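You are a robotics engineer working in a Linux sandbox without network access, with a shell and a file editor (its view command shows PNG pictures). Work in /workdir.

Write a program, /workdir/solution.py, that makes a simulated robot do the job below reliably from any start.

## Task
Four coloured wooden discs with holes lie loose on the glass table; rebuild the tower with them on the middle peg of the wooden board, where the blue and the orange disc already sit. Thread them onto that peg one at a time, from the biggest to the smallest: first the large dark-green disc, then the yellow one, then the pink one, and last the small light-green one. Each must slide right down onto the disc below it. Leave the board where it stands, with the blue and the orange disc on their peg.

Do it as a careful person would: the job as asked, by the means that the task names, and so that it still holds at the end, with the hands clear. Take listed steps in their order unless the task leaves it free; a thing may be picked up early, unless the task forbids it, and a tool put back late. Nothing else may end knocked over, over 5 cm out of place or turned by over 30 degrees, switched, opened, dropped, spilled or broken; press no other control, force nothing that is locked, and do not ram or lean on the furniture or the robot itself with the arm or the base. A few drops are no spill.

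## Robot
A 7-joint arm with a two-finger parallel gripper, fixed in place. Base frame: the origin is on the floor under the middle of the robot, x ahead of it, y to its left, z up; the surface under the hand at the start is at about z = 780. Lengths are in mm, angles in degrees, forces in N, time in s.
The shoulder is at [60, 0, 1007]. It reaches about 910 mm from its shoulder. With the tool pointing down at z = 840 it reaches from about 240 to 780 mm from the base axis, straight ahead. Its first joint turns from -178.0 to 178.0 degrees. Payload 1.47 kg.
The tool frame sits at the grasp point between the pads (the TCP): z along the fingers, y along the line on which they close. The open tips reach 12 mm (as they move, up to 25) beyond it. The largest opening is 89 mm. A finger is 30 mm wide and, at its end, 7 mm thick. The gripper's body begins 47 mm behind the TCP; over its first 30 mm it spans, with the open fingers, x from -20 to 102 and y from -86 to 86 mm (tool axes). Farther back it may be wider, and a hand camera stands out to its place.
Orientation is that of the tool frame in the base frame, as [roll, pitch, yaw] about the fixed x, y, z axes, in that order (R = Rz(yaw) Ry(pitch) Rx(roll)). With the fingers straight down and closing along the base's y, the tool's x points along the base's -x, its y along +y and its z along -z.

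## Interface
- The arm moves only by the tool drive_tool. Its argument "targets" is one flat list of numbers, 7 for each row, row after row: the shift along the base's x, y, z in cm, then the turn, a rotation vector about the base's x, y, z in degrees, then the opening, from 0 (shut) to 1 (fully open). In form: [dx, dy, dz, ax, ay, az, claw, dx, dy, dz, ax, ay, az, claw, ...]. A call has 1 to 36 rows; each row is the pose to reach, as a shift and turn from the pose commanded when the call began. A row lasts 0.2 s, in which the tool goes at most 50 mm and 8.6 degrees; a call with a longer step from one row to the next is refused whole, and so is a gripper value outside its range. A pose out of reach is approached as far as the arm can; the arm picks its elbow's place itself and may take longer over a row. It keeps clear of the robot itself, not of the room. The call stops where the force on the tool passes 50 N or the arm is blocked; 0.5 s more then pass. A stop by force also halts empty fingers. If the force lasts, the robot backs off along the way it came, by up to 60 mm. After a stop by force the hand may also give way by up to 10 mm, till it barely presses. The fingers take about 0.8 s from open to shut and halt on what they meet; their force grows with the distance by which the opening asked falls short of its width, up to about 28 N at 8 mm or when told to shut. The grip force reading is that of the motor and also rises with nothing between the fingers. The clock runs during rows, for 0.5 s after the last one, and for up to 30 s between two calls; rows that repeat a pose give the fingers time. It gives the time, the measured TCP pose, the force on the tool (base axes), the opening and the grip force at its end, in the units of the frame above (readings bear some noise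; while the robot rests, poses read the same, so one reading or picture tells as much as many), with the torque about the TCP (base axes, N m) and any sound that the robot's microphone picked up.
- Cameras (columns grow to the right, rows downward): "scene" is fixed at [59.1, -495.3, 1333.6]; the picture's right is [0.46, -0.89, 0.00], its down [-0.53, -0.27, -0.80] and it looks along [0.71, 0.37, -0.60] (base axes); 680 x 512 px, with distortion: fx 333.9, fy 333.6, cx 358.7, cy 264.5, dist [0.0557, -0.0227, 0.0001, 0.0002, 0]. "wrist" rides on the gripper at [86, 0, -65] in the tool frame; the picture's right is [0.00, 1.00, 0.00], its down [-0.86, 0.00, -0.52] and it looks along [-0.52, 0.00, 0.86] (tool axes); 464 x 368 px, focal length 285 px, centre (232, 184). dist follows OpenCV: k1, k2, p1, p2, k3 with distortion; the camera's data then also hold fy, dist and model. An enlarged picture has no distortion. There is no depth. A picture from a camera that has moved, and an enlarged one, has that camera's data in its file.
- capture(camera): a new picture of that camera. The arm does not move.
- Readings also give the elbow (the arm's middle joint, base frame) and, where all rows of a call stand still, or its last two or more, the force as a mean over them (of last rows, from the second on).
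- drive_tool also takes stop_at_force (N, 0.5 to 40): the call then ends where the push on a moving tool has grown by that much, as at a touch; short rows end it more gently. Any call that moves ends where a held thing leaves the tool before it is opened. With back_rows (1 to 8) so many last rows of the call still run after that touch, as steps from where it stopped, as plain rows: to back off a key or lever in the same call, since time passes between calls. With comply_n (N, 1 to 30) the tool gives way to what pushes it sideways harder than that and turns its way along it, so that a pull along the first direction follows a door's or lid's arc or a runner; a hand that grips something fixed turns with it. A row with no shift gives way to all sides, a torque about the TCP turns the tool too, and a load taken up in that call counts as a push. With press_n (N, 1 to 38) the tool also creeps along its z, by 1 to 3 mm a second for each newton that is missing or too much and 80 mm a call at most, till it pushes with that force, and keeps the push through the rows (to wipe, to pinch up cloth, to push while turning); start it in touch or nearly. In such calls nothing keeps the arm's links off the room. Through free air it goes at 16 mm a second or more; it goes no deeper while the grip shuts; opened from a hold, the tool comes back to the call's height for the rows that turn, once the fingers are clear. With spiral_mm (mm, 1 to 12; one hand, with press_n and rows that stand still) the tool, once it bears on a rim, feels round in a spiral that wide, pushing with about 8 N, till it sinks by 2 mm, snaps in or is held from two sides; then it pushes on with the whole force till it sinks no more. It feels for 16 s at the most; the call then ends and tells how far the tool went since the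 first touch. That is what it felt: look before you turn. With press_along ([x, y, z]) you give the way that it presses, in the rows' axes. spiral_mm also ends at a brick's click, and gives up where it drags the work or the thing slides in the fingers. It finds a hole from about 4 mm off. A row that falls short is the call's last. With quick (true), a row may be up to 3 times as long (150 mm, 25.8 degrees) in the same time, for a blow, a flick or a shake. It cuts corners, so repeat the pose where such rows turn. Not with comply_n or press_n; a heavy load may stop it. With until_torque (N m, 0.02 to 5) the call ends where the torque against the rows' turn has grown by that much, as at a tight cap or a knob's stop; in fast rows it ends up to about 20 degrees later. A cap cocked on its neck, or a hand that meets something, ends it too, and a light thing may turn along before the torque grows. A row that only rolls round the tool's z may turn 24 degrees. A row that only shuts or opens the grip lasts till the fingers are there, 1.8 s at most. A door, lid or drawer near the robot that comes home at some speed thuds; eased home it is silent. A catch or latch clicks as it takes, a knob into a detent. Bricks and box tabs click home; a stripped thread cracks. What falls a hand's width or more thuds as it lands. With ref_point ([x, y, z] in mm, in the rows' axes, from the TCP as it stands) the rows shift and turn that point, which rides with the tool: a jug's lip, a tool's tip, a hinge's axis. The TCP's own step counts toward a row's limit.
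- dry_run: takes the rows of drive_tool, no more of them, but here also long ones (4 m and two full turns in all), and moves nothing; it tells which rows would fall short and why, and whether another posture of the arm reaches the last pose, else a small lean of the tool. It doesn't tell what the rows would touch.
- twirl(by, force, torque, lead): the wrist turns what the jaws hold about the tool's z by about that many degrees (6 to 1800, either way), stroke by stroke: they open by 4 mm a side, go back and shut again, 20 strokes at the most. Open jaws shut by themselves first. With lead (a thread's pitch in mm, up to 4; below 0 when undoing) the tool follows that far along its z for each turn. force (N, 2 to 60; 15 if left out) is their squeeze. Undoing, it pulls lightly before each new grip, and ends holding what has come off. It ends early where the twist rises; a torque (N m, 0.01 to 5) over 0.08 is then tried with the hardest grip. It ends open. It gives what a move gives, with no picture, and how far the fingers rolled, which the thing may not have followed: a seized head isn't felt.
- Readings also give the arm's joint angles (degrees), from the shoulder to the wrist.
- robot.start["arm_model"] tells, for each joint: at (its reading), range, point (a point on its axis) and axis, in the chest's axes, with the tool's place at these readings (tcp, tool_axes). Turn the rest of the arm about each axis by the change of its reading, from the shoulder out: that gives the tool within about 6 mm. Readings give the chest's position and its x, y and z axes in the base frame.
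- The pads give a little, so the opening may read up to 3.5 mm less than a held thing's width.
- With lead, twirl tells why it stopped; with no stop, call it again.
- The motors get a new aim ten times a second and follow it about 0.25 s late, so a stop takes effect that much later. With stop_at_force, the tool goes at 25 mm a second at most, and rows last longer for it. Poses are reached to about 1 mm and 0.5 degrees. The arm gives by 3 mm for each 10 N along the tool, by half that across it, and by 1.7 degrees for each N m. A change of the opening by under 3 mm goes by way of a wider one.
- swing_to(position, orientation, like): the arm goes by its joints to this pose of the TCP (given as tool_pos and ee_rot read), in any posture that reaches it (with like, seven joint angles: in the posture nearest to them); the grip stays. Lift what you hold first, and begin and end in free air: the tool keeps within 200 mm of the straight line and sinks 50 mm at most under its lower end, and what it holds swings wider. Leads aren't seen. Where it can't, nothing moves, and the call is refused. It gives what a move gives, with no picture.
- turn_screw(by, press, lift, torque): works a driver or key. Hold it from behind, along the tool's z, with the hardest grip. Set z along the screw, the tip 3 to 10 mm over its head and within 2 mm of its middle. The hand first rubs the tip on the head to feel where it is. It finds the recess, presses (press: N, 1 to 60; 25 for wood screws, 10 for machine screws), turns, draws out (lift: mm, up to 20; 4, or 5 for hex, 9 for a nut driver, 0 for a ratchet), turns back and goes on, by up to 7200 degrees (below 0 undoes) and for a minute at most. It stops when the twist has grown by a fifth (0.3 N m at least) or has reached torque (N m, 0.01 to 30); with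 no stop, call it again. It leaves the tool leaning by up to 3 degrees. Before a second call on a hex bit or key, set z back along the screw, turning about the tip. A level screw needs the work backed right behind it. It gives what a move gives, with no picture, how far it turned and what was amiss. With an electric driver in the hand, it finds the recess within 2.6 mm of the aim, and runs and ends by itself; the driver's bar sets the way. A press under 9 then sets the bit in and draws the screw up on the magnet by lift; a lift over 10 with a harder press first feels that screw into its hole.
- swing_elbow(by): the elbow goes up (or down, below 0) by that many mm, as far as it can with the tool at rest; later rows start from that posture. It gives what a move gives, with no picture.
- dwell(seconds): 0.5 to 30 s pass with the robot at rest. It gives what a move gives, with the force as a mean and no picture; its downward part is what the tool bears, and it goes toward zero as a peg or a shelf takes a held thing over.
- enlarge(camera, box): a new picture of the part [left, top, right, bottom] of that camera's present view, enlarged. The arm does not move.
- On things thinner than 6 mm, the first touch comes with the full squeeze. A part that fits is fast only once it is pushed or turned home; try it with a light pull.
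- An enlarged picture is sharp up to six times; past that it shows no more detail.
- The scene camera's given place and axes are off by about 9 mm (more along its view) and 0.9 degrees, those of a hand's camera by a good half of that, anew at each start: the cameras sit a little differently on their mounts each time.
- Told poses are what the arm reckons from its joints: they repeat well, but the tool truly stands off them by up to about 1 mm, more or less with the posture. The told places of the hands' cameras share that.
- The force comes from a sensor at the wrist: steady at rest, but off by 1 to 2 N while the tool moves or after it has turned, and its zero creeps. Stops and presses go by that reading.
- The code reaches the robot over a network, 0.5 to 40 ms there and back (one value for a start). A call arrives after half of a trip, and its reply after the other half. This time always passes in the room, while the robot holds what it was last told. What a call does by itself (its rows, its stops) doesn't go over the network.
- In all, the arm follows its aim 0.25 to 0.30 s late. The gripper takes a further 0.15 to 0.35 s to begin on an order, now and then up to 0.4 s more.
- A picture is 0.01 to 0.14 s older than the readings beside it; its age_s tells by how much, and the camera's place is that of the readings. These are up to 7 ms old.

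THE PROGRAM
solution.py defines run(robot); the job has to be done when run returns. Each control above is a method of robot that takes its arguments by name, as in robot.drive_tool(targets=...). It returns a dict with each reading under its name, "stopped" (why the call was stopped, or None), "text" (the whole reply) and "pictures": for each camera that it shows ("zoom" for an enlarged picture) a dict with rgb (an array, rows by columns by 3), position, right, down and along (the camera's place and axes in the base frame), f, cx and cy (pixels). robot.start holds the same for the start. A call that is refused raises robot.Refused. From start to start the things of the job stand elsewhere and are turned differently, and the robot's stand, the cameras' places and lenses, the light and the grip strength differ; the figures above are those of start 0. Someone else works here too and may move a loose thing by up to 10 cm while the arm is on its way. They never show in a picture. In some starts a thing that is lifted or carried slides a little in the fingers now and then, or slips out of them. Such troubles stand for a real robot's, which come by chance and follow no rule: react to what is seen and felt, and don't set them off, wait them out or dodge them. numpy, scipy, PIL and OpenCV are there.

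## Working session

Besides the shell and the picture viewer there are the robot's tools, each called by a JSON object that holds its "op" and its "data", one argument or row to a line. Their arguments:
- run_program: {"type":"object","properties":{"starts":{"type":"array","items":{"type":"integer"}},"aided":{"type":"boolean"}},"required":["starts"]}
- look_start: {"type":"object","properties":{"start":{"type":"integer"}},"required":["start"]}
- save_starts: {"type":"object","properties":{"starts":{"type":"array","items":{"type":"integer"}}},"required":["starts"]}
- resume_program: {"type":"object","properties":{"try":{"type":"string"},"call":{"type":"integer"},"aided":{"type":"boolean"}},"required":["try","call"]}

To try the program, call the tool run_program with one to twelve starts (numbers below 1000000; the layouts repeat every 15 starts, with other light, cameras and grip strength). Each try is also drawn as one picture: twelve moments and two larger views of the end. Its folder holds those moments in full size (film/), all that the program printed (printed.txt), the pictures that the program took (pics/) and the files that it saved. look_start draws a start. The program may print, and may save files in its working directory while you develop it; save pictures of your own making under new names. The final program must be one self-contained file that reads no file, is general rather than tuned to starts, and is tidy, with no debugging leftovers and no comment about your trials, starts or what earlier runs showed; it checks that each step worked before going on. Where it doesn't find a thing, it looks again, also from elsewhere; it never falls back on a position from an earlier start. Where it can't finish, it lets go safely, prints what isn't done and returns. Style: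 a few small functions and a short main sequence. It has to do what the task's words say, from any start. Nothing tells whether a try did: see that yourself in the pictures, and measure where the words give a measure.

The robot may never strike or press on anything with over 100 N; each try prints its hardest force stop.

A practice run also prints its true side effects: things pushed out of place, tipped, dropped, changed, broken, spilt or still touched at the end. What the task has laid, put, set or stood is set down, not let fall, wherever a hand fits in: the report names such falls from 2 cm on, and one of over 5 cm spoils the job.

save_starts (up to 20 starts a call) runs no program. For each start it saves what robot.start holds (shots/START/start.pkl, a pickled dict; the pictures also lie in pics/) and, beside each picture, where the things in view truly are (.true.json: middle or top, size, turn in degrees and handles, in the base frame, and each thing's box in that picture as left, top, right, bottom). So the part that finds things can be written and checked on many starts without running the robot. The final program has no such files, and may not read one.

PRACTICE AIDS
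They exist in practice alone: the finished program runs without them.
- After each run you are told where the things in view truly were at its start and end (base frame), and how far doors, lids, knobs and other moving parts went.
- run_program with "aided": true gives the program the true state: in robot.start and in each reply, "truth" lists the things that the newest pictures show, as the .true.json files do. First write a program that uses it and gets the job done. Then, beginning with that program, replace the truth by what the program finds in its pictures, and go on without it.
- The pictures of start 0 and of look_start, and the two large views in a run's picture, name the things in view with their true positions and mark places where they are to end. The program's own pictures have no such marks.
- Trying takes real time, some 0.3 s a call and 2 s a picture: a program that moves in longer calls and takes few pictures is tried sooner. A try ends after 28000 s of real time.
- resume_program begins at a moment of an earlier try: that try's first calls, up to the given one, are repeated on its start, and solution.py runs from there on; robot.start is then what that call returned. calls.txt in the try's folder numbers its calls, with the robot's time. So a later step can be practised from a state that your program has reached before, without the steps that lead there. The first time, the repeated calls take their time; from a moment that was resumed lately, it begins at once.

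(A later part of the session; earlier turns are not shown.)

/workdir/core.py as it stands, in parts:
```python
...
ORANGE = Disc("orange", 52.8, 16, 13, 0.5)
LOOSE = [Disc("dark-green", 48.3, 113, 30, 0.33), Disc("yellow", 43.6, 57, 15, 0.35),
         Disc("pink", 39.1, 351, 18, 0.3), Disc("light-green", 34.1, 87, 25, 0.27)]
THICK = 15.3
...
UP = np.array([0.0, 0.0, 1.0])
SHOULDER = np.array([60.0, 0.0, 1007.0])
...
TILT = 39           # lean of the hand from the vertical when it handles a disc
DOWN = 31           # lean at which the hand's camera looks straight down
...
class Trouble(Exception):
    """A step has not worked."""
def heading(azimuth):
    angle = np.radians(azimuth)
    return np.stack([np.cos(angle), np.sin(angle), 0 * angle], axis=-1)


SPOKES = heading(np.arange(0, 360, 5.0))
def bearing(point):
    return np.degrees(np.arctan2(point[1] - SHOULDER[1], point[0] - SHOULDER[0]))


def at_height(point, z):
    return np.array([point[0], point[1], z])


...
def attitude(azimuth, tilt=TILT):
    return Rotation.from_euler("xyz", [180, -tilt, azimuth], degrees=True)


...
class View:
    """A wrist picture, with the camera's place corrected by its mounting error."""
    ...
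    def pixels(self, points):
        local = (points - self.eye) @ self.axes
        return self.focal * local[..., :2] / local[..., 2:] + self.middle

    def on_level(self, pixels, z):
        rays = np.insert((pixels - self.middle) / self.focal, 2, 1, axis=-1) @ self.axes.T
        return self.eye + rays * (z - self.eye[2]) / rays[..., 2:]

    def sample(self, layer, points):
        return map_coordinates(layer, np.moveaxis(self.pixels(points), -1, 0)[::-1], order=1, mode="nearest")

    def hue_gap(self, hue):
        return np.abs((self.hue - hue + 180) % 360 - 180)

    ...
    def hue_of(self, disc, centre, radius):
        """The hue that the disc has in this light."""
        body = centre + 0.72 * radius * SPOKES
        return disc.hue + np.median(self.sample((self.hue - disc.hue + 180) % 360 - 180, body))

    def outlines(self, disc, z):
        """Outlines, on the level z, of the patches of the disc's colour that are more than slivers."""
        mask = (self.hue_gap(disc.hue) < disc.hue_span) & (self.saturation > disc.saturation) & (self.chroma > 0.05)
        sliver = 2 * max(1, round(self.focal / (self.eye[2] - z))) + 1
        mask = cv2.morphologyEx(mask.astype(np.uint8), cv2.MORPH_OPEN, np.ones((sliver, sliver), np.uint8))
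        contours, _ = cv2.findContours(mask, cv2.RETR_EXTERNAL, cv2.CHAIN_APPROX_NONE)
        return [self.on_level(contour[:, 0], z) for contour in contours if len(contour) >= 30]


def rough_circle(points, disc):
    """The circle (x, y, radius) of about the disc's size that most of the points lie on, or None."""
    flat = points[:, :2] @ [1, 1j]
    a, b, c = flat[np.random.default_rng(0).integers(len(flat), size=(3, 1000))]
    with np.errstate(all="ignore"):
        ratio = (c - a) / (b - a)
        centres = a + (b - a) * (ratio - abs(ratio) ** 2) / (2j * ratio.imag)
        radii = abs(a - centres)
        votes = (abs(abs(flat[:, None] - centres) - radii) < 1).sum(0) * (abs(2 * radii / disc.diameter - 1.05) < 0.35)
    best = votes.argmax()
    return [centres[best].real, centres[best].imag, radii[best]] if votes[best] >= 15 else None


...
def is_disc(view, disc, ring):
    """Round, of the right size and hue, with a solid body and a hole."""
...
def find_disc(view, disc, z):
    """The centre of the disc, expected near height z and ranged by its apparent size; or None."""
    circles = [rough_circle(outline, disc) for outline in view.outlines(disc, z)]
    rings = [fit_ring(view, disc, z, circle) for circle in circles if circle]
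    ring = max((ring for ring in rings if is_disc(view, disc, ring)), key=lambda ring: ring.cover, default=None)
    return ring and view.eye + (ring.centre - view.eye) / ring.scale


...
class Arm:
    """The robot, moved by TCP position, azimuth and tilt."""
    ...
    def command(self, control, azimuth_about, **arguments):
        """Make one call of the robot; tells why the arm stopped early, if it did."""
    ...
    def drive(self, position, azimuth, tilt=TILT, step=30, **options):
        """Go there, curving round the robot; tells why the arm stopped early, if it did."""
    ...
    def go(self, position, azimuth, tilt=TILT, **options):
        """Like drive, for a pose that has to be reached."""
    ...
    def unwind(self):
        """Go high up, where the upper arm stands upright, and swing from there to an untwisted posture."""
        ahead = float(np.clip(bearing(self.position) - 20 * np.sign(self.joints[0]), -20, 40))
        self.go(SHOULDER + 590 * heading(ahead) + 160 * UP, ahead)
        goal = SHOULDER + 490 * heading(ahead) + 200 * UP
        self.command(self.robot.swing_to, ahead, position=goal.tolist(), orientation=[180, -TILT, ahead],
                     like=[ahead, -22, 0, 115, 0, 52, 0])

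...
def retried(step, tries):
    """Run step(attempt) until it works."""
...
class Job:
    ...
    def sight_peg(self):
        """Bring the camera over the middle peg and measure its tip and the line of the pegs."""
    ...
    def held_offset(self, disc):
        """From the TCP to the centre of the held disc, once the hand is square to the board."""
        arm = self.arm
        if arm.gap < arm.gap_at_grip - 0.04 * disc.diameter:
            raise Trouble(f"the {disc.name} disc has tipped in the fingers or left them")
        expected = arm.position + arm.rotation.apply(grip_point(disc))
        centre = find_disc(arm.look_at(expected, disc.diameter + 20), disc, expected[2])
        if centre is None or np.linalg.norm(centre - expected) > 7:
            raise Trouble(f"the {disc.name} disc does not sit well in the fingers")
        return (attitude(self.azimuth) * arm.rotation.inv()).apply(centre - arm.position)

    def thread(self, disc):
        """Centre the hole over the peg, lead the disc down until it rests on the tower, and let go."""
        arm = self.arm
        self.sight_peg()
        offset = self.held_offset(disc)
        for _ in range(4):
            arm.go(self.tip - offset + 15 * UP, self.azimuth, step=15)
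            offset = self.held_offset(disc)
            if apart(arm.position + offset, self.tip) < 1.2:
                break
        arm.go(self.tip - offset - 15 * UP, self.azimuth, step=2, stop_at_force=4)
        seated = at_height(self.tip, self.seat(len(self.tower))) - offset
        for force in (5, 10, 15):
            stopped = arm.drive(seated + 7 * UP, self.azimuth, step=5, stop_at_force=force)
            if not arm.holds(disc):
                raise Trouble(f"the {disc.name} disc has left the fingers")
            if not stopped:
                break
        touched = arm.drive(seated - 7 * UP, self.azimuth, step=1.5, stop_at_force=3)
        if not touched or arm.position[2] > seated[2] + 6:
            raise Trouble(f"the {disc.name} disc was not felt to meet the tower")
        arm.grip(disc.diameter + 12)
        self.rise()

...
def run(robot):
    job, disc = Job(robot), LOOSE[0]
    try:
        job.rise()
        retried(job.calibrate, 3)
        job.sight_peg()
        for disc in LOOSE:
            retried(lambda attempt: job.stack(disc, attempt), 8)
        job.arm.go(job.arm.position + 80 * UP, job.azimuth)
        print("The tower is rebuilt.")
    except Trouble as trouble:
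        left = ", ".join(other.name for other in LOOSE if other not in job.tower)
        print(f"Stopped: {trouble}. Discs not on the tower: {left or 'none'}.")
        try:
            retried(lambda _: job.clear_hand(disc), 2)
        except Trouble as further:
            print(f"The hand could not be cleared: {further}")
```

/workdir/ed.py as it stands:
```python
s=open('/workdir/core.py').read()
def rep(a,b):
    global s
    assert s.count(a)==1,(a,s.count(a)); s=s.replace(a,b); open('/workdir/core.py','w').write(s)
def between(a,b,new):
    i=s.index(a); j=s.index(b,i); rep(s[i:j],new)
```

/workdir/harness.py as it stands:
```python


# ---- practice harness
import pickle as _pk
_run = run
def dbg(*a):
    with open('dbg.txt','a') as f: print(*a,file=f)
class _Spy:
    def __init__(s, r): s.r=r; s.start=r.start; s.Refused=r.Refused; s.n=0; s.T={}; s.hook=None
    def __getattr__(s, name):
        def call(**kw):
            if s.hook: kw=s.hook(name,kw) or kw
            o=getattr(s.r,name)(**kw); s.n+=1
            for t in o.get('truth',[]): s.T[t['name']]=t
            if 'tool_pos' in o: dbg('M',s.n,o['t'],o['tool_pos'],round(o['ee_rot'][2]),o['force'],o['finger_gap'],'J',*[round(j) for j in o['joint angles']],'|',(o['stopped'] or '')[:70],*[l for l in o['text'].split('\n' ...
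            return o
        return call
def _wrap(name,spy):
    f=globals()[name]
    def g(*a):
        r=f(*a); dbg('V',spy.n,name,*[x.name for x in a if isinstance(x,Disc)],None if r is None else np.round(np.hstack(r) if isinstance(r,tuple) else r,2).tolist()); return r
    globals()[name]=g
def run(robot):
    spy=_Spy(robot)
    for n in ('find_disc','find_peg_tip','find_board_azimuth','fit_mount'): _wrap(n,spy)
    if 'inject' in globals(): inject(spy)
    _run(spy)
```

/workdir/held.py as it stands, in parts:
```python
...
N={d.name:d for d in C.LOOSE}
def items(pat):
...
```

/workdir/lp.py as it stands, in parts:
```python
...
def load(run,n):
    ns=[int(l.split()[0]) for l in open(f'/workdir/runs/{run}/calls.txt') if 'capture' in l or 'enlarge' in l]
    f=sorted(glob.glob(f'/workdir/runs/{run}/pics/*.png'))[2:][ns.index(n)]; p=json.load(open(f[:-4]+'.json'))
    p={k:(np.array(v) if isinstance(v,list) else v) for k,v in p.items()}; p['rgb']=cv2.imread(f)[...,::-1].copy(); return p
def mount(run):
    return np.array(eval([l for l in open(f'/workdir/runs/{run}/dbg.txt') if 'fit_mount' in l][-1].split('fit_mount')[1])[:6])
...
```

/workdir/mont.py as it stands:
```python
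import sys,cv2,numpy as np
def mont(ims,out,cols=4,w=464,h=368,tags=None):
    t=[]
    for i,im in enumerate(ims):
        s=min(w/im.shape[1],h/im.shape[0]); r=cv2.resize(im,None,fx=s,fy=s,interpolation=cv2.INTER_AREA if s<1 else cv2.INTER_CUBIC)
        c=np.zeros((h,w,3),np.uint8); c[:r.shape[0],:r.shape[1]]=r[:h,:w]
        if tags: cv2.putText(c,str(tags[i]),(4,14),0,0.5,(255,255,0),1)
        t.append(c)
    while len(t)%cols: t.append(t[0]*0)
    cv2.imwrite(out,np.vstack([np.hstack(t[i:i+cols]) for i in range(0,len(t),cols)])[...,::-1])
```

```bash
cd /workdir && python3 - <<'E'
from ed import *
s=open('core.py').read()
a=s.index("    def outlines(self"); b=s.index("def rough_circle")
new='''    def outlines(self, disc, z):
        """Outlines, on the level z, of the patches of the disc's colour, with and without their faint parts."""
        coloured = (self.hue_gap(disc.hue) < disc.hue_span) & (self.saturation > disc.saturation)
        sliver = np.ones([2 * max(1, round(self.focal / (self.eye[2] - z))) + 1] * 2, np.uint8)
        for faintest in (0.05, 0.1, 0.2):
            mask = cv2.morphologyEx((coloured & (self.chroma > faintest)).astype(np.uint8), cv2.MORPH_OPEN, sliver)
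            contours, _ = cv2.findContours(mask, cv2.RETR_EXTERNAL, cv2.CHAIN_APPROX_NONE)
            yield from (self.on_level(contour[:, 0], z) for contour in contours if len(contour) >= 30)


'''
open('core.py','w').write(s[:a]+new+s[b:])
rep('''        """From the TCP to the centre of the held disc, once the hand is square to the board."""''',
'''        """From the TCP to the centre of the held disc."""''')
rep('''        return (attitude(self.azimuth) * arm.rotation.inv()).apply(centre - arm.position)''','''        return centre - arm.position''')
rep('''        self.sight_peg()
        offset = self.held_offset(disc)
''','''        self.sight_peg()
        arm.go(arm.position, self.azimuth, TILT)
        offset = self.held_offset(disc)
''')
E
export OMP_NUM_THREADS=1; time python3 held.py '02[35]_*'; cat aug.py
```

```text
02[35]_* dark- first 21 [  0.5  -0.2 -19.5] [1.21 0.89 2.39] cover [0.53 0.53 0.56 0.58] 0.75
02[35]_* dark- later 27 [  3.3  -0.3 -19.9] [1.12 0.73 0.58] cover [0.72 0.76 0.76 0.78] 0.79
02[35]_* yello first 22 [  1.3   0.1 -18.1] [0.93 1.   1.93] cover [0.36 0.69 0.69 0.71] 0.75
02[35]_* yello later 22 [  3.7  -0.2 -20.3] [0.94 0.83 0.79] cover [0.69 0.72 0.72 0.72] 0.76
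02[35]_* pink first 21 [  1.7  -0.2 -19.1] [0.64 0.69 0.82] cover [0.72 0.74 0.74 0.74] 0.78
02[35]_* pink later 22 [  4.   -0.3 -21.1] [0.79 0.72 0.68] cover [0.74 0.78 0.78 0.78] 0.81
02[35]_* light first 21 [  1.6  -0.2 -19.8] [0.71 0.77 0.52] cover [0.72 0.72 0.72 0.74] 0.76
02[35]_* light later 23 [  3.8  -0.3 -21.4] [0.97 0.75 0.5 ] cover [0.74 0.74 0.76 0.76] 0.78
from core import *
import core,pickle,glob,collections,sys
from multiprocessing import Pool
cv2.setNumThreads(1)
np.set_printoptions(precision=2,suppress=True,linewidth=170)
N=dict(zip(['large green disc','yellow disc','pink disc','small green disc'],LOOSE)); N['orange disc']=ORANGE
M=pickle.load(open('M.pkl','rb')); K=float(sys.argv[1])
def one(f):
    L=pickle.load(open(f,'rb')); s=int(f.split('start')[1].split('/')[0]); rng=np.random.default_rng(s); out=[]
    for i,(tag,pic,now,T) in enumerate(L):
        k=tag.split()[0]; n=tag[len(k)+1:] or 'orange disc'
        if k not in('survey','cal','hover','hoverz','low','near','over','pegh'): continue
        g=np.exp(K*rng.uniform(-.06,.06,3)+K*rng.uniform(-.35,.2)); im=pic['rgb']*g
        if K: im=cv2.GaussianBlur(im,(0,0),rng.uniform(.1,1.0))+rng.normal(0,rng.uniform(0,4),im.shape)
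        v=View(dict(pic,rgb=im.clip(0,255).astype(np.uint8)),M[s])
        if k=='pegh': n=list(N)[list(N).index(n)-1]
        for n in (list(N) if k=='survey' else [n]):
            c=np.array(T[n]['centre']); e=find_disc(v,N[n],c[2]); u=v.pixels(c)
            if e is None:
                if k!='survey' or (20<u[0]<444 and 20<u[1]<225): out.append(('bad',(s,i,k,n[:11],'miss',g.round(2))))
                continue
            if k=='survey' and apart(e,c)>45: out.append(('bad',(s,i,k,n[:11],'false',(e-T['middle peg']['top']).round(),g.round(2)))); continue
            out.append(((k,n),[apart(e,c),e[2]-c[2]]))
            if k=='pegh':
                t=find_peg_tip(v,N[n],e,925)
                out.append(('bad',(s,i,'tip',n,g.round(2))) if t is None else (('tip',n),[apart(t,np.array(T['middle peg']['top'])),0]))
    return out
S=collections.defaultdict(list)
for o in Pool(2).map(one,sorted(glob.glob('runs/00[45]_*/log.pkl'))):
    for k,v in o: S[k].append(v)
B=S.pop('bad',[]); print(len(B),'bad')
for b in B[:25]: print(*b)
for kk in sorted({k[0] for k in S}):
    print(kk,*[f"| {k[1][:7]} xy<{np.array(S[k])[:,0].max():.1f} z {np.array(S[k])[:,1].min():.1f}..{np.array(S[k])[:,1].max():.1f}" for k in sorted(S) if k[0]==kk])
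real	0m2.602s
user	0m4.452s
sys	0m0.327s
```

```bash
cd /workdir && cat ed.py; grep -n "faintest" core.py; python3 - <<'E'
s=open('core.py').read()
a=s.index("    def outlines(self"); b=s.index("def rough_circle")
new='''    def outlines(self, disc, z):
        """Outlines, on the level z, of the patches of the disc's colour, with and without their faint parts."""
        coloured = (self.hue_gap(disc.hue) < disc.hue_span) & (self.saturation > disc.saturation)
        sliver = np.ones([2 * max(1, round(self.focal / (self.eye[2] - z))) + 1] * 2, np.uint8)
        for faintest in (0.05, 0.1, 0.2):
            mask = cv2.morphologyEx((coloured & (self.chroma > faintest)).astype(np.uint8), cv2.MORPH_OPEN, sliver)
            contours, _ = cv2.findContours(mask, cv2.RETR_EXTERNAL, cv2.CHAIN_APPROX_NONE)
            yield from (self.on_level(contour[:, 0], z) for contour in contours if len(contour) >= 30)


'''
open('core_one_thr.py','w').write(s)
open('core.py','w').write(s[:a]+new+s[b:])
E
grep -n -A14 "def slide_clear" core.py | head -16; export OMP_NUM_THREADS=1; time python3 held.py '02[35]_*'; python3 aug.py 1;  python3 reg.py 1 022 023 025
```

```text
s=open('/workdir/core.py').read()
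def rep(a,b):
    global s
    assert s.count(a)==1,(a,s.count(a)); s=s.replace(a,b); open('/workdir/core.py','w').write(s)
def between(a,b,new):
    i=s.index(a); j=s.index(b,i); rep(s[i:j],new)
519:    def slide_clear(self, disc, centre):
520-        """Set the shut fingertips on a disc that lies by the board and slide it out onto the open table."""
521-        arm, corner, away = self.arm, np.array([-15, 0, fingertip(0)]), self.from_pegs(centre)
522-        shift = away * ((GRASP_ROOM + 25) / np.linalg.norm(away) - 1)
523-        azimuth = self.choose_azimuth(centre + THICK / 2 * UP, corner, 0)
524-        position = at_height(centre, self.table + THICK) - attitude(azimuth).apply(corner)
525-        self.blocked.append((centre, azimuth))
526-        arm.grip(0)
527-        arm.fly(at_height(position, self.table + TRAVEL), azimuth)
528-        arm.go(position + 30 * UP, azimuth, step=4, stop_at_force=3)
529-        if arm.drive(position - 7 * UP, azimuth, step=1, stop_at_force=2):
530-            arm.drive(arm.position + shift, azimuth, step=2, press_n=3, press_along=[0, 0, -1])
531-            self.places[disc] = centre + shift
532-
533-    def pick(self, disc):
02[35]_* dark- first 21 [  0.6  -0.2 -18.3] [1.07 0.85 0.46] cover [0.68 0.72 0.74 0.74] 0.76
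02[35]_* dark- later 27 [  3.3  -0.3 -19.9] [1.12 0.73 0.58] cover [0.76 0.78 0.78 0.78] 0.81
02[35]_* yello first 22 [  1.2  -0.1 -18.5] [0.82 0.8  0.81] cover [0.71 0.71 0.74 0.74] 0.76
02[35]_* yello later 22 [  3.7  -0.2 -20.3] [0.94 0.83 0.79] cover [0.72 0.72 0.72 0.72] 0.76
02[35]_* pink first 21 [  1.7  -0.2 -19.2] [0.64 0.68 0.82] cover [0.74 0.75 0.75 0.75] 0.78
02[35]_* pink later 22 [  4.   -0.3 -21. ] [0.79 0.72 0.68] cover [0.75 0.78 0.79 0.79] 0.82
02[35]_* light first 21 [  1.6  -0.2 -19.8] [0.71 0.76 0.53] cover [0.72 0.72 0.74 0.74] 0.78
02[35]_* light later 23 [  3.8  -0.3 -21.4] [0.97 0.74 0.49] cover [0.74 0.75 0.76 0.76] 0.79
0 bad
cal | orange  xy<2.0 z -2.0..2.4
hover | large g xy<2.4 z -6.3..4.2 | pink di xy<2.4 z 0.6..8.6 | small g xy<1.8 z -2.7..4.2 | yellow  xy<3.0 z -3.4..9.9
hoverz | large g xy<2.0 z -1.0..1.3 | pink di xy<2.1 z -1.2..1.3 | small g xy<1.6 z -1.2..0.7 | yellow  xy<2.1 z -1.8..0.5
low | large g xy<1.9 z -0.8..0.8 | pink di xy<1.9 z -1.5..0.5 | small g xy<1.7 z -1.3..0.4 | yellow  xy<1.9 z -1.1..0.5
near | large g xy<2.1 z -5.4..0.6 | pink di xy<1.9 z -1.5..0.7 | small g xy<1.9 z -2.2..0.3 | yellow  xy<2.0 z -1.3..0.4
over | large g xy<2.2 z -3.3..0.1 | pink di xy<1.9 z -2.4..-0.2 | small g xy<2.3 z -2.0..-0.2 | yellow  xy<2.1 z -1.4..0.9
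pegh | large g xy<1.9 z -6.8..-2.9 | orange  xy<2.1 z -2.3..1.1 | pink di xy<2.2 z -4.6..2.9 | yellow  xy<1.5 z 0.1..4.6
survey | large g xy<10.2 z -10.1..20.5 | orange  xy<15.9 z -21.0..19.0 | pink di xy<29.9 z -0.4..41.4 | small g xy<18.0 z -28.4..16.3 | yellow  xy<6.9 z -12.9..16.2
tip | large g xy<1.9 z 0.0..0.0 | orange  xy<2.3 z 0.0..0.0 | pink di xy<2.1 z 0.0..0.0 | yellow  xy<1.8 z 0.0..0.0
9 bad
022_start20011 110 pink tower None
022_start20017 138 light-green table None
023_start20017 49 dark-green table None
023_start20024 115 pink tower None
023_start20024 145 pink table None
025_start219855 126 light-green held -9.0
025_start64325 60 yellow tower None
025_start64325 80 yellow table None
025_start64325 91 yellow tower None
held dark-green 74 dxy<1.0 z -7.4..6.7 cover>0.51
held light-green 71 dxy<1.3 z -9.3..0.6 cover>0.60
held pink 67 dxy<0.2 z -0.8..0.3 cover>0.72
held yellow 68 dxy<0.2 z -0.4..0.4 cover>0.64
table dark-green 94 dxy<0.1 z -0.4..0.9 cover>0.96
table light-green 81 dxy<0.2 z -0.9..1.7 cover>0.78
table orange 18 dxy<0.1 z -0.0..1.4 cover>0.96
table pink 100 dxy<0.1 z -0.9..0.8 cover>0.82
table yellow 87 dxy<0.2 z -0.5..1.0 cover>0.96
tower dark-green 49 dxy<0.1 z -3.7..-0.7 cover>0.99
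tower light-green 24 dxy<0.1 z -3.4..1.1 cover>0.85
tower orange 48 dxy<0.1 z -0.3..3.6 cover>0.86
tower pink 50 dxy<0.2 z -3.2..5.2 cover>0.89
tower yellow 51 dxy<0.1 z 0.8..6.2 cover>0.94
real	0m4.642s
user	0m8.491s
sys	0m0.367s
```

```bash
cd /workdir && export OMP_NUM_THREADS=1; cat > held2.py <<'E'
from held import *
from mont import mont
import cv2
K=float(sys.argv[1])
def two(a):
    j,(run,n,name,pos,k)=a; d=N[name]; p=load(run,n); m=mount(run); z=pos[2]-20.5; ref=C.find_disc(C.View(p,m),d,z); out=[]
    for t in range(4):
        rng=np.random.default_rng(j*10+t)
        g=np.exp(K*rng.uniform(-.06,.06,3)+K*rng.uniform(-.35,.2)); im=cv2.GaussianBlur(p['rgb']*g,(0,0),rng.uniform(.1,1.0)); im=(im+rng.normal(0,rng.uniform(0,4),im.shape)).clip(0,255).astype(np.uint8)
        v=C.View(dict(p,rgb=im),m); e=C.find_disc(v,d,z)
        if e is None or np.linalg.norm(e-ref)>2.5:
            for o in v.outlines(d,z):
                cv2.polylines(im,[v.pixels(o).round().astype(np.int32)],True,(0,255,255))
            out.append((run,n,name,None if e is None else (e-ref).round(1),g.round(2),im))
    return out
I=[i for pat in sys.argv[2:] for i in items(pat) if i[4]>0 or i[0]<'023' or i[0]>'026']
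R=sum(Pool(2).map(two,list(enumerate(I))),[]); print(len(R),'of',4*len(I))
for r in R[:12]: print(*r[:5])
if R: mont([r[5] for r in R[:8]],'m.png',cols=4,w=320,h=254)
E
python3 held2.py 1 '02[235]_*'
```

```text
4 of 784
022_start20019 127 light-green [-1.3  0.1 -8.6] [1.2  1.07 1.2 ]
022_start20021 69 yellow [-0.3  0.4 -8.5] [0.67 0.75 0.74]
023_start20010 42 dark-green [-0.1  0.2 -8.5] [0.74 0.71 0.8 ]
025_start31007 128 light-green [ -0.6   0.1 -11.9] [0.98 0.88 0.92]
```

View /workdir/m.png

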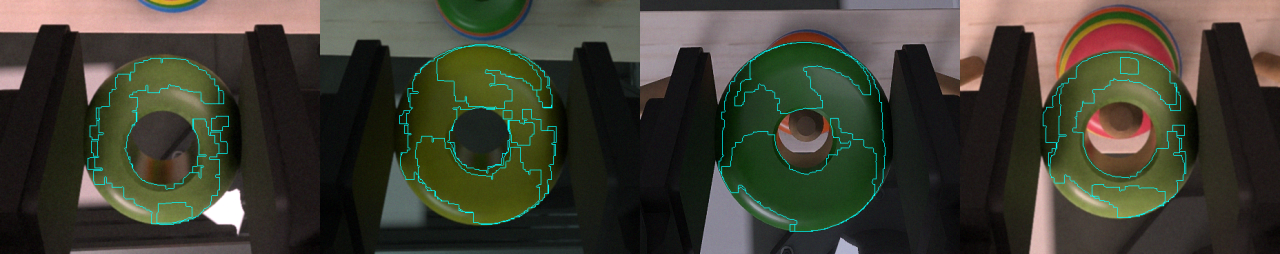

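```bash
cd /workdir && export OMP_NUM_THREADS=1; python3 - <<'E'
from ed import *
rep('''    ring = max((ring for ring in rings if is_disc(view, disc, ring)), key=lambda ring: ring.cover, default=None)
''','''    ring = max((ring for ring in rings if is_disc(view, disc, ring)), default=None,
               key=lambda ring: ring.cover - 2 * abs(ring.scale - 1))
''')
E
python3 held2.py 1 '02[235]_*'; python3 held2.py 1.5 '02[235]_*'; python3 aug.py 1 | head -4;  python3 aug.py 1.5 | head -12 | cut -c1-150
```

```text
4 of 784
022_start20019 127 light-green [-1.3  0.1 -8.6] [1.2  1.07 1.2 ]
022_start20021 69 yellow [-0.3  0.4 -8.5] [0.67 0.75 0.74]
023_start20010 42 dark-green [-0.1  0.2 -8.5] [0.74 0.71 0.8 ]
025_start31007 128 light-green [ -0.6   0.1 -11.9] [0.98 0.88 0.92]
22 of 784
022_start20010 40 dark-green [-0.4 -0.4 -6.7] [0.61 0.62 0.68]
022_start20010 42 dark-green [-0.6 -0.6 -7.1] [0.57 0.61 0.62]
022_start20011 73 yellow [-0.7  0.6 -9.1] [1.04 0.94 1.01]
022_start20014 66 yellow None [0.67 0.59 0.61]
022_start20014 68 yellow None [1.15 1.   1.14]
022_start20016 126 light-green None [0.68 0.62 0.72]
022_start20016 128 light-green None [0.68 0.6  0.64]
022_start20017 70 yellow None [1.09 1.27 1.29]
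022_start20019 127 light-green None [1.31 1.1  1.31]
022_start20019 129 light-green None [0.71 0.61 0.6 ]
022_start20021 69 yellow None [0.55 0.65 0.63]
022_start20021 69 yellow None [0.66 0.75 0.75]
0 bad
cal | orange  xy<2.0 z -2.0..2.4
hover | large g xy<2.0 z -2.6..2.3 | pink di xy<2.4 z 0.5..8.6 | small g xy<1.9 z -2.7..3.5 | yellow  xy<3.0 z -3.4..9.9
hoverz | large g xy<2.0 z -0.9..1.2 | pink di xy<2.1 z -1.2..1.3 | small g xy<1.6 z -1.2..0.7 | yellow  xy<2.1 z -1.8..0.5
3 bad
20 26 low yellow disc miss [1.1  0.93 1.06]
20 42 pegh yellow disc miss [0.96 0.87 0.89]
29 6 cal orange disc miss [1.41 1.43 1.26]
cal | orange  xy<2.0 z -1.9..2.1
hover | large g xy<2.0 z -2.7..4.3 | pink di xy<2.3 z -0.0..10.9 | small g xy<1.9 z -3.1..6.2 | yellow  xy<3.1 z -3.7..13.3
hoverz | large g xy<2.0 z -1.0..1.2 | pink di xy<2.1 z -1.2..1.8 | small g xy<1.6 z -1.1..0.8 | yellow  xy<2.1 z -1.7..0.6
low | large g xy<1.9 z -1.0..0.8 | pink di xy<1.9 z -1.4..0.4 | small g xy<1.7 z -1.4..0.3 | yellow  xy<1.9 z -1.0..0.6
near | large g xy<2.1 z -3.2..0.6 | pink di xy<1.9 z -1.6..0.7 | small g xy<1.9 z -2.3..0.3 | yellow  xy<2.1 z -1.3..0.4
over | large g xy<2.2 z -3.4..0.1 | pink di xy<1.9 z -2.3..-0.1 | small g xy<2.3 z -2.4..-0.2 | yellow  xy<2.1 z -1.4..1.0
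pegh | large g xy<2.0 z -6.8..-2.8 | orange  xy<2.1 z -2.5..1.4 | pink di xy<2.2 z -4.9..2.5 | yellow  xy<1.5 z 0.2..4.7
survey | large g xy<10.4 z -10.2..24.5 | orange  xy<16.1 z -21.2..16.2 | pink di xy<24.8 z -0.3..49.0 | small g xy<8.5 z -26.3..17.4 | yellow  xy<7.1 
```

```bash
cd /workdir && export OMP_NUM_THREADS=1; cat > hues.py <<'E'
from core import *
import glob,sys,collections,lp
from multiprocessing import Pool
D={d.name:d for d in [ORANGE]+LOOSE}
def one(r):
    r=r.split('/')[1]; out=[]
    try: m=lp.mount(r)
    except: return out
    for l in open(f'runs/{r}/dbg.txt'):
        w=l.split()
        if w[0]!='V' or w[2]!='find_disc' or w[4]=='None' or int(w[1])<21: continue
        p=lp.load(r,int(w[1])); d=D[w[3]]; c=np.array(eval(' '.join(w[4:])))
        if p['f']<330: continue
        v=View(p,m); b=c+.36*d.diameter*SPOKES
        out.append(((d.name,'held' if c[2]>900 else 'tower' if c[2]>805 else 'table'),[v.hue_of(d,c,d.diameter/2),np.median(v.sample(v.saturation,b)),np.median(v.sample(v.chroma,b))]))
    return out
S=collections.defaultdict(list)
for o in Pool(2).map(one,sum([sorted(glob.glob(f'runs/{a}_*')) for a in sys.argv[1:]],[])):
    for k,v in o: S[k].append(v)
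for k in sorted(S): a=np.array(S[k]); d=D[k[0]]; print(*k,len(a),f'hue {a[:,0].min():.0f}..{a[:,0].max():.0f} (window {d.hue}±{d.hue_span}) sat>{a[:,1].min():.2f} ({d.saturation}) chroma>{a[:,2].min():.2f}')
E
python3 hues.py 006 008 013 022 023 025
```

```text
dark-green held 129 hue 103..117 (window 113±30) sat>0.51 (0.33) chroma>0.12
dark-green table 135 hue 104..119 (window 113±30) sat>0.48 (0.33) chroma>0.12
dark-green tower 125 hue 102..117 (window 113±30) sat>0.46 (0.33) chroma>0.19
light-green held 117 hue 77..93 (window 87±25) sat>0.48 (0.27) chroma>0.15
light-green table 117 hue 77..92 (window 87±25) sat>0.45 (0.27) chroma>0.20
light-green tower 55 hue 76..91 (window 87±25) sat>0.46 (0.27) chroma>0.25
orange tower 93 hue 13..16 (window 16±13) sat>0.69 (0.5) chroma>0.41
pink held 114 hue 350..356 (window 351±18) sat>0.62 (0.3) chroma>0.26
pink table 141 hue 350..356 (window 351±18) sat>0.56 (0.3) chroma>0.33
pink tower 112 hue 350..356 (window 351±18) sat>0.58 (0.3) chroma>0.34
yellow held 128 hue 50..60 (window 57±15) sat>0.72 (0.35) chroma>0.28
yellow table 128 hue 51..60 (window 57±15) sat>0.71 (0.35) chroma>0.41
yellow tower 118 hue 50..60 (window 57±15) sat>0.68 (0.35) chroma>0.42
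```

```bash
cd /workdir && cat > exp2.py <<'E'

def run(robot):
    arm=Arm(robot); arm.opening=61
    def sw(ahead,r,h,like,tilt=TILT):
        goal=SHOULDER+r*heading(ahead)+h*UP; j=arm.joints[:4].round().astype(int).tolist()
        try:
            arm.command(robot.swing_to,ahead,position=goal.tolist(),orientation=[180,-tilt,ahead],like=like); return f'ok{j}'
        except Trouble as e: return f'NO{j}'
    def up(): arm.command(robot.swing_elbow,arm.azimuth,by=300)
    def wind():
        for k in range(3):
            if arm.joints[2]<-100 and arm.joints[0]>70: break
            arm.drive(np.array([469,126,978.]),0,DOWN); arm.drive(np.array([525,88,1000.]),91,DOWN); arm.drive(np.array([469,126,978.]),0,DOWN)
            arm.command(robot.swing_elbow,arm.azimuth,by=-15*k-1); arm.drive(np.array([633,65,978.]),105); up()
        arm.drive(np.array([469,126,978.]),0,DOWN); up(); arm.drive(np.array([385,-73,978.]),85)
    for r0,h0,r1,h1,lift in ((640,160,490,200,0),(640,160,490,200,1),(660,120,520,200,1),(620,120,490,220,1),(640,160,640,160,1),(640,160,560,220,1)):
        out=[]
        for ahead in (-20,-20,10,40):
            wind()
            arm.drive(SHOULDER+r0*heading(ahead)+h0*UP,ahead)
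            if lift: up()
            out.append(sw(ahead,r1,h1,[ahead,-15,0,110,0,45,0]))
        print(r0,h0,r1,h1,lift,*out)
E
cat core.py exp2.py > solution.py
```

```text
(no output)
```

{"op": "resume_program", "data": {
  "try": "025_start64325",
  "call": 54
}}

```text
start 64325: the program ran to its end; ended at 1609 s after 530 calls; force stops 0; side effects: none; picture: runs/026_start64325/film.png
truly, at the start (base frame, mm): large green disc middle [634.0, 69.0, 788.0], turned 157.0 degrees; middle peg top [521.0, 125.0, 792.0], turned -92.0 degrees; yellow disc middle [392.0, -65.0, 788.0], turned 163.0 degrees; pink disc middle [500.0, 539.0, 788.0], turned -92.0 degrees; small green disc middle [465.0, 356.0, 788.0], turned 15.0 degrees; orange disc middle [522.0, 126.0, 815.0], turned -73.0 degrees; blue disc middle [521.0, 125.0, 800.0], turned -90.0 degrees; wooden peg board middle [521.0, 125.0, 852.0], turned -92.0 degrees; mains cord middle [773.0, 29.0, 783.0]
truly, at the end (base frame, mm): large green disc middle [522.0, 126.0, 831.0], turned 50.0 degrees; middle peg top [521.0, 125.0, 792.0], turned -92.0 degrees; yellow disc middle [392.0, -65.0, 788.0], turned 163.0 degrees; pink disc middle [500.0, 539.0, 788.0], turned -92.0 degrees; small green disc middle [465.0, 356.0, 788.0], turned 15.0 degrees; red stop button middle [681.0, 473.0, 869.0], slid to 0.0 (shut 0.0, open 4.0); terminal cover middle [653.0, 367.0, 816.0], turned to -0.0 degrees (shut 0.0, open 85.0)
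truly, parts that move: terminal cover turns from 0 (shut) to 85 (open) degrees: -0 at the start, -0 to -0 on the way, -0 at the end; red stop button slides from 0 (shut) to 4 (open) mm: 0 at the start, 0 to 0 on the way, 0 at the end
640 160 490 200 0 ok[107, -8, -123, 96] ok[19, 6, -41, 96] ok[34, 5, -25, 96] ok[66, 5, -28, 96]
640 160 490 200 1 ok[39, 10, -64, 95] ok[21, 6, -44, 96] ok[34, 5, -25, 95] ok[73, 6, -35, 95]
660 120 520 200 1 ok[9, 10, -32, 97] ok[10, 10, -33, 97] ok[46, 11, -39, 97] ok[71, 10, -34, 97]
620 120 490 220 1 ok[27, 1, -47, 107] ok[16, 1, -36, 107] ok[31, 1, -21, 107] ok[75, 1, -35, 107]
640 160 640 160 1 ok[25, 7, -48, 95] ok[19, 6, -42, 95] ok[39, 5, -30, 96] ok[106, 14, -74, 94]
640 160 560 220 1 ok[105, -8, -121, 95] ok[16, 6, -37, 96] ok[61, 8, -54, 95] ok[61, 5, -22, 95]
```

```bash
cd /workdir && cat > exp2.py <<'E'

def run(robot):
    arm=Arm(robot); arm.opening=61
    def sw(ahead,r,h,like,tilt=TILT):
        goal=SHOULDER+r*heading(ahead)+h*UP; j=arm.joints[:3].round().astype(int).tolist()
        try:
            arm.command(robot.swing_to,ahead,position=goal.tolist(),orientation=[180,-tilt,ahead],like=like); return f'ok{j}>{arm.joints[2]:.0f}'
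        except Trouble as e: return f'NO{j}'
    def up(): arm.command(robot.swing_elbow,arm.azimuth,by=300)
    def wind(s,p,az):
        if abs(arm.joints[2])<100:
            a=-20 if s>0 else 40
            arm.drive(SHOULDER+640*heading(a)+160*UP,a); sw(a,640,160,[a+s*130,-8,-s*130,96,0,40,0])
        arm.drive(np.array([469,126,978.]),0,DOWN); up(); arm.drive(at_height(p,978),az)
    for r0,h0,r1,h1 in ((640,160,490,200),(660,160,520,200)):
        out=[]
        for s,p,az in ((1,(385,-73),85),(1,(345,150),-77),(1,(527,-54),31),(1,(450,500),20),(1,(330,-30),120),(1,(700,0),0),(-1,(450,500),20),(-1,(385,-73),85),(-1,(330,420),-20),(-1,(345,150),-77)):
            wind(s,p,az)
            ahead = float(np.clip(bearing(arm.position) - 20 * np.sign(arm.joints[0]), -20, 40))
            arm.drive(SHOULDER+r0*heading(ahead)+h0*UP,ahead)
            out.append(sw(ahead,r1,h1,[ahead,-22,0,115,0,52,0]))
        print(r0,h0,r1,h1,*out)
E
cat core.py exp2.py > solution.py
```

```text
(no output)
```

{"op": "resume_program", "data": {
  "try": "025_start64325",
  "call": 54
}}

```text
start 64325: the program ran to its end; ended at 491 s after 138 calls; force stops 0; side effects: none; picture: runs/027_start64325/film.png
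truly, at the start (base frame, mm): large green disc middle [634.0, 69.0, 788.0], turned 157.0 degrees; middle peg top [521.0, 125.0, 792.0], turned -92.0 degrees; yellow disc middle [392.0, -65.0, 788.0], turned 163.0 degrees; pink disc middle [500.0, 539.0, 788.0], turned -92.0 degrees; small green disc middle [465.0, 356.0, 788.0], turned 15.0 degrees; orange disc middle [522.0, 126.0, 815.0], turned -73.0 degrees; blue disc middle [521.0, 125.0, 800.0], turned -90.0 degrees; wooden peg board middle [521.0, 125.0, 852.0], turned -92.0 degrees; mains cord middle [773.0, 29.0, 783.0]
truly, at the end (base frame, mm): large green disc middle [522.0, 126.0, 831.0], turned 50.0 degrees; middle peg top [521.0, 125.0, 792.0], turned -92.0 degrees; yellow disc middle [392.0, -65.0, 788.0], turned 163.0 degrees; pink disc middle [500.0, 539.0, 788.0], turned -92.0 degrees; small green disc middle [465.0, 356.0, 788.0], turned 15.0 degrees; red stop button middle [681.0, 473.0, 869.0], slid to 0.0 (shut 0.0, open 4.0); terminal cover middle [653.0, 367.0, 816.0], turned to -0.0 degrees (shut 0.0, open 85.0); orange disc middle [522.0, 126.0, 815.0], turned -73.0 degrees
truly, parts that move: terminal cover turns from 0 (shut) to 85 (open) degrees: -0 at the start, -0 to -0 on the way, -0 at the end; red stop button slides from 0 (shut) to 4 (open) mm: 0 at the start, 0 to 0 on the way, 0 at the end
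640 160 490 200 ok[105, -8, -121]>3 ok[137, -7, -126]>-2 ok[119, -6, -137]>4 ok[92, 9, -64]>3 ok[107, -7, -123]>4 ok[109, -7, -126]>3 ok[-109, -5, 148]>3 ok[-58, 13, 73]>-2 ok[-92, -7, 129]>3 ok[-85, -8, 121]>3
660 160 520 200 ok[112, -14, -126]>4 ok[138, -14, -123]>-1 ok[125, -11, -141]>4 ok[83, 14, -58]>4 ok[119, -12, -134]>4 ok[113, -13, -127]>4 ok[-114, -10, 152]>4 ok[-50, 18, 68]>-2 ok[-102, -11, 138]>4 ok[-98, -12, 133]>4
```

```bash
cd /workdir && python3 - <<'E'
from ed import *
rep("SHOULDER + 590 * heading(ahead) + 160 * UP","SHOULDER + 650 * heading(ahead) + 160 * UP")
rep("SHOULDER + 490 * heading(ahead) + 200 * UP","SHOULDER + 500 * heading(ahead) + 200 * UP")
rep('''        job.sight_peg()
        for disc''','''        retried(lambda _: job.sight_peg(), 2)
        for disc''')
E
cat > inj_near.py <<'E'

def inject(spy):
    # practice only: first put each disc down right beside the board
    rng=np.random.default_rng(int(abs(sum(spy.start['tool_pos']))*10))
    todo={d.name for d in LOOSE}; thread=Job.thread
    def t(self,disc):
        if disc.name not in todo: return thread(self,disc)
        todo.discard(disc.name); r=disc.diameter/2+3
        k=rng.integers(4)
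        off,az=[((-40-r,rng.uniform(-70,70)),0),((-40-r,rng.uniform(-70,70)),0),((40+r,-95),60),((0,100+r),-50)][k]
        c=at_height(self.tip+off[0]*heading(self.azimuth)+off[1]*heading(self.azimuth+90),self.table+THICK/2)
        self.free_spot=c,az; print('PUT',disc.name,np.round(off))
        raise Trouble('inject')
    Job.thread=t
E
cat core.py harness.py inj_near.py > solution.py
```

```text
(no output)
```

{"op": "run_program", "data": {
  "starts": [150,151,152],
  "aided": true
}}

```text
start 150: the program ran to its end; ended at 516 s after 293 calls; force stops 1, the hardest at 50 N; side effects: none; picture: runs/028_start150/film.png
truly, at the start (base frame, mm): large green disc middle [632.0, -117.0, 788.0], turned -147.0 degrees; middle peg top [521.0, 125.0, 792.0], turned -92.0 degrees; yellow disc middle [348.0, 40.0, 788.0], turned 32.0 degrees; pink disc middle [507.0, 522.0, 788.0], turned -157.0 degrees; small green disc middle [478.0, 399.0, 788.0], turned 42.0 degrees; orange disc middle [522.0, 126.0, 815.0], turned -73.0 degrees; blue disc middle [521.0, 125.0, 800.0], turned -90.0 degrees; wooden peg board middle [521.0, 125.0, 852.0], turned -92.0 degrees
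truly, at the end (base frame, mm): large green disc middle [514.0, 122.0, 831.0], turned 125.0 degrees; middle peg top [513.0, 123.0, 792.0], turned -92.0 degrees; yellow disc middle [514.0, 122.0, 846.0], turned 98.0 degrees; pink disc middle [515.0, 123.0, 861.0], turned 123.0 degrees; small green disc middle [513.0, 122.0, 876.0], turned 15.0 degrees; orange disc middle [514.0, 123.0, 815.0], turned -73.0 degrees; blue disc middle [513.0, 122.0, 800.0], turned -90.0 degrees; wooden peg board middle [513.0, 123.0, 852.0], turned -92.0 degrees; terminal cover middle [653.0, 367.0, 816.0], turned to -0.0 degrees (shut 0.0, open 85.0); mains cord middle [773.0, 29.0, 783.0]
truly, parts that move: terminal cover turns from 0 (shut) to 85 (open) degrees: -0 at the start, -0 to -0 on the way, -0 at the end; red stop button slides from 0 (shut) to 4 (open) mm: 0 at the start, 0 to 0 on the way, 0 at the end
PUT dark-green [-67. -33.]
Trying again: inject
Trying again: the dark-green disc first had to be slid clear of the board
PUT yellow [  0. 125.]
Trying again: inject
Trying again: the yellow disc first had to be slid clear of the board
PUT pink [  0. 123.]
Trying again: inject
Trying again: the pink disc first had to be slid clear of the board
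PUT light-green [ 60. -95.]
Trying again: inject
Trying again: the light-green disc first had to be slid clear of the board
The tower is rebuilt.

start 151: the program ran to its end; ended at 486 s after 269 calls; force stops 0; side effects: none; picture: runs/028_start151/film.png
truly, at the start (base frame, mm): large green disc middle [689.0, -178.0, 788.0], turned 161.0 degrees; middle peg top [571.0, 75.0, 792.0], turned -92.0 degrees; yellow disc middle [494.0, -144.0, 788.0], turned 15.0 degrees; pink disc middle [567.0, 436.0, 788.0], turned -165.0 degrees; small green disc middle [399.0, 296.0, 788.0], turned 131.0 degrees; orange disc middle [572.0, 76.0, 815.0], turned -73.0 degrees; blue disc middle [571.0, 75.0, 800.0], turned -90.0 degrees; wooden peg board middle [571.0, 75.0, 852.0], turned -92.0 degrees
truly, at the end (base frame, mm): large green disc middle [570.0, 74.0, 831.0], turned -92.0 degrees; middle peg top [569.0, 73.0, 792.0], turned -91.0 degrees; yellow disc middle [570.0, 74.0, 846.0], turned -99.0 degrees; pink disc middle [569.0, 73.0, 861.0], turned 127.0 degrees; small green disc middle [569.0, 74.0, 876.0], turned -165.0 degrees; orange disc middle [570.0, 74.0, 815.0], turned -72.0 degrees; blue disc middle [569.0, 73.0, 800.0], turned -89.0 degrees; wooden peg board middle [569.0, 73.0, 852.0], turned -91.0 degrees; terminal cover middle [703.0, 317.0, 816.0], turned to -0.0 degrees (shut 0.0, open 85.0); mains cord middle [823.0, -21.0, 783.0]
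truly, parts that move: terminal cover turns from 0 (shut) to 85 (open) degrees: -0 at the start, -0 to -0 on the way, -0 at the end; red stop button slides from 0 (shut) to 4 (open) mm: 0 at the start, 0 to 0 on the way, 0 at the end
PUT dark-green [-67.  16.]
Trying again: inject
Trying again: the dark-green disc first had to be slid clear of the board
PUT yellow [-65. -19.]
Trying again: inject
Trying again: the yellow disc first had to be slid clear of the board
PUT pink [  0. 123.]
Trying again: inject
Trying again: the pink disc first had to be slid clear of the board
PUT light-green [-60.  47.]
Trying again: inject
Trying again: the light-green disc first had to be slid clear of the board
The tower is rebuilt.

start 152: the program ran to its end; ended at 526 s after 303 calls; force stops 0; side effects: none; picture: runs/028_start152/film.png
truly, at the start (base frame, mm): large green disc middle [616.0, 30.0, 788.0], turned -160.0 degrees; middle peg top [521.0, 175.0, 792.0], turned -92.0 degrees; yellow disc middle [356.0, 150.0, 788.0], turned -21.0 degrees; pink disc middle [471.0, 548.0, 788.0], turned 59.0 degrees; small green disc middle [449.0, 342.0, 788.0], turned -17.0 degrees; orange disc middle [522.0, 176.0, 815.0], turned -73.0 degrees; blue disc middle [521.0, 175.0, 800.0], turned -90.0 degrees; wooden peg board middle [521.0, 175.0, 852.0], turned -92.0 degrees; terminal cover middle [653.0, 417.0, 816.0], turned to -0.0 degrees (shut 0.0, open 85.0); red stop button middle [681.0, 523.0, 869.0], slid to 0.0 (shut 0.0, open 4.0); power unit middle [723.0, 464.0, 818.0], turned -90.0 degrees; black capacitor middle [785.0, 508.0, 863.0], turned -90.0 degrees; mains cord middle [773.0, 79.0, 783.0]
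truly, at the end (base frame, mm): large green disc middle [519.0, 174.0, 831.0], turned 160.0 degrees; middle peg top [519.0, 174.0, 792.0], turned -91.0 degrees; yellow disc middle [518.0, 174.0, 846.0], turned 91.0 degrees; pink disc middle [519.0, 173.0, 861.0], turned -31.0 degrees; small green disc middle [519.0, 174.0, 876.0], turned -33.0 degrees; orange disc middle [519.0, 174.0, 815.0], turned -72.0 degrees; blue disc middle [519.0, 173.0, 800.0], turned -89.0 degrees; wooden peg board middle [519.0, 174.0, 852.0], turned -91.0 degrees; terminal cover middle [653.0, 417.0, 816.0], turned to -0.0 degrees (shut 0.0, open 85.0); mains cord middle [773.0, 79.0, 783.0]; red stop button middle [681.0, 523.0, 869.0], slid to 0.0 (shut 0.0, open 4.0)
truly, parts that move: terminal cover turns from 0 (shut) to 85 (open) degrees: -0 at the start, -0 to -0 on the way, -0 at the end; red stop button slides from 0 (shut) to 4 (open) mm: 0 at the start, 0 to 0 on the way, 0 at the end
PUT dark-green [ 67. -95.]
Trying again: inject
Trying again: the dark-green disc first had to be slid clear of the board
PUT yellow [-65. -27.]
Trying again: inject
Trying again: the yellow disc first had to be slid clear of the board
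PUT pink [  0. 123.]
Trying again: inject
Trying again: the pink disc first had to be slid clear of the board
Trying again: the pink disc first had to be slid clear of the board
PUT light-green [ 60. -95.]
Trying again: inject
Trying again: the light-green disc first had to be slid clear of the board
The tower is rebuilt.
```

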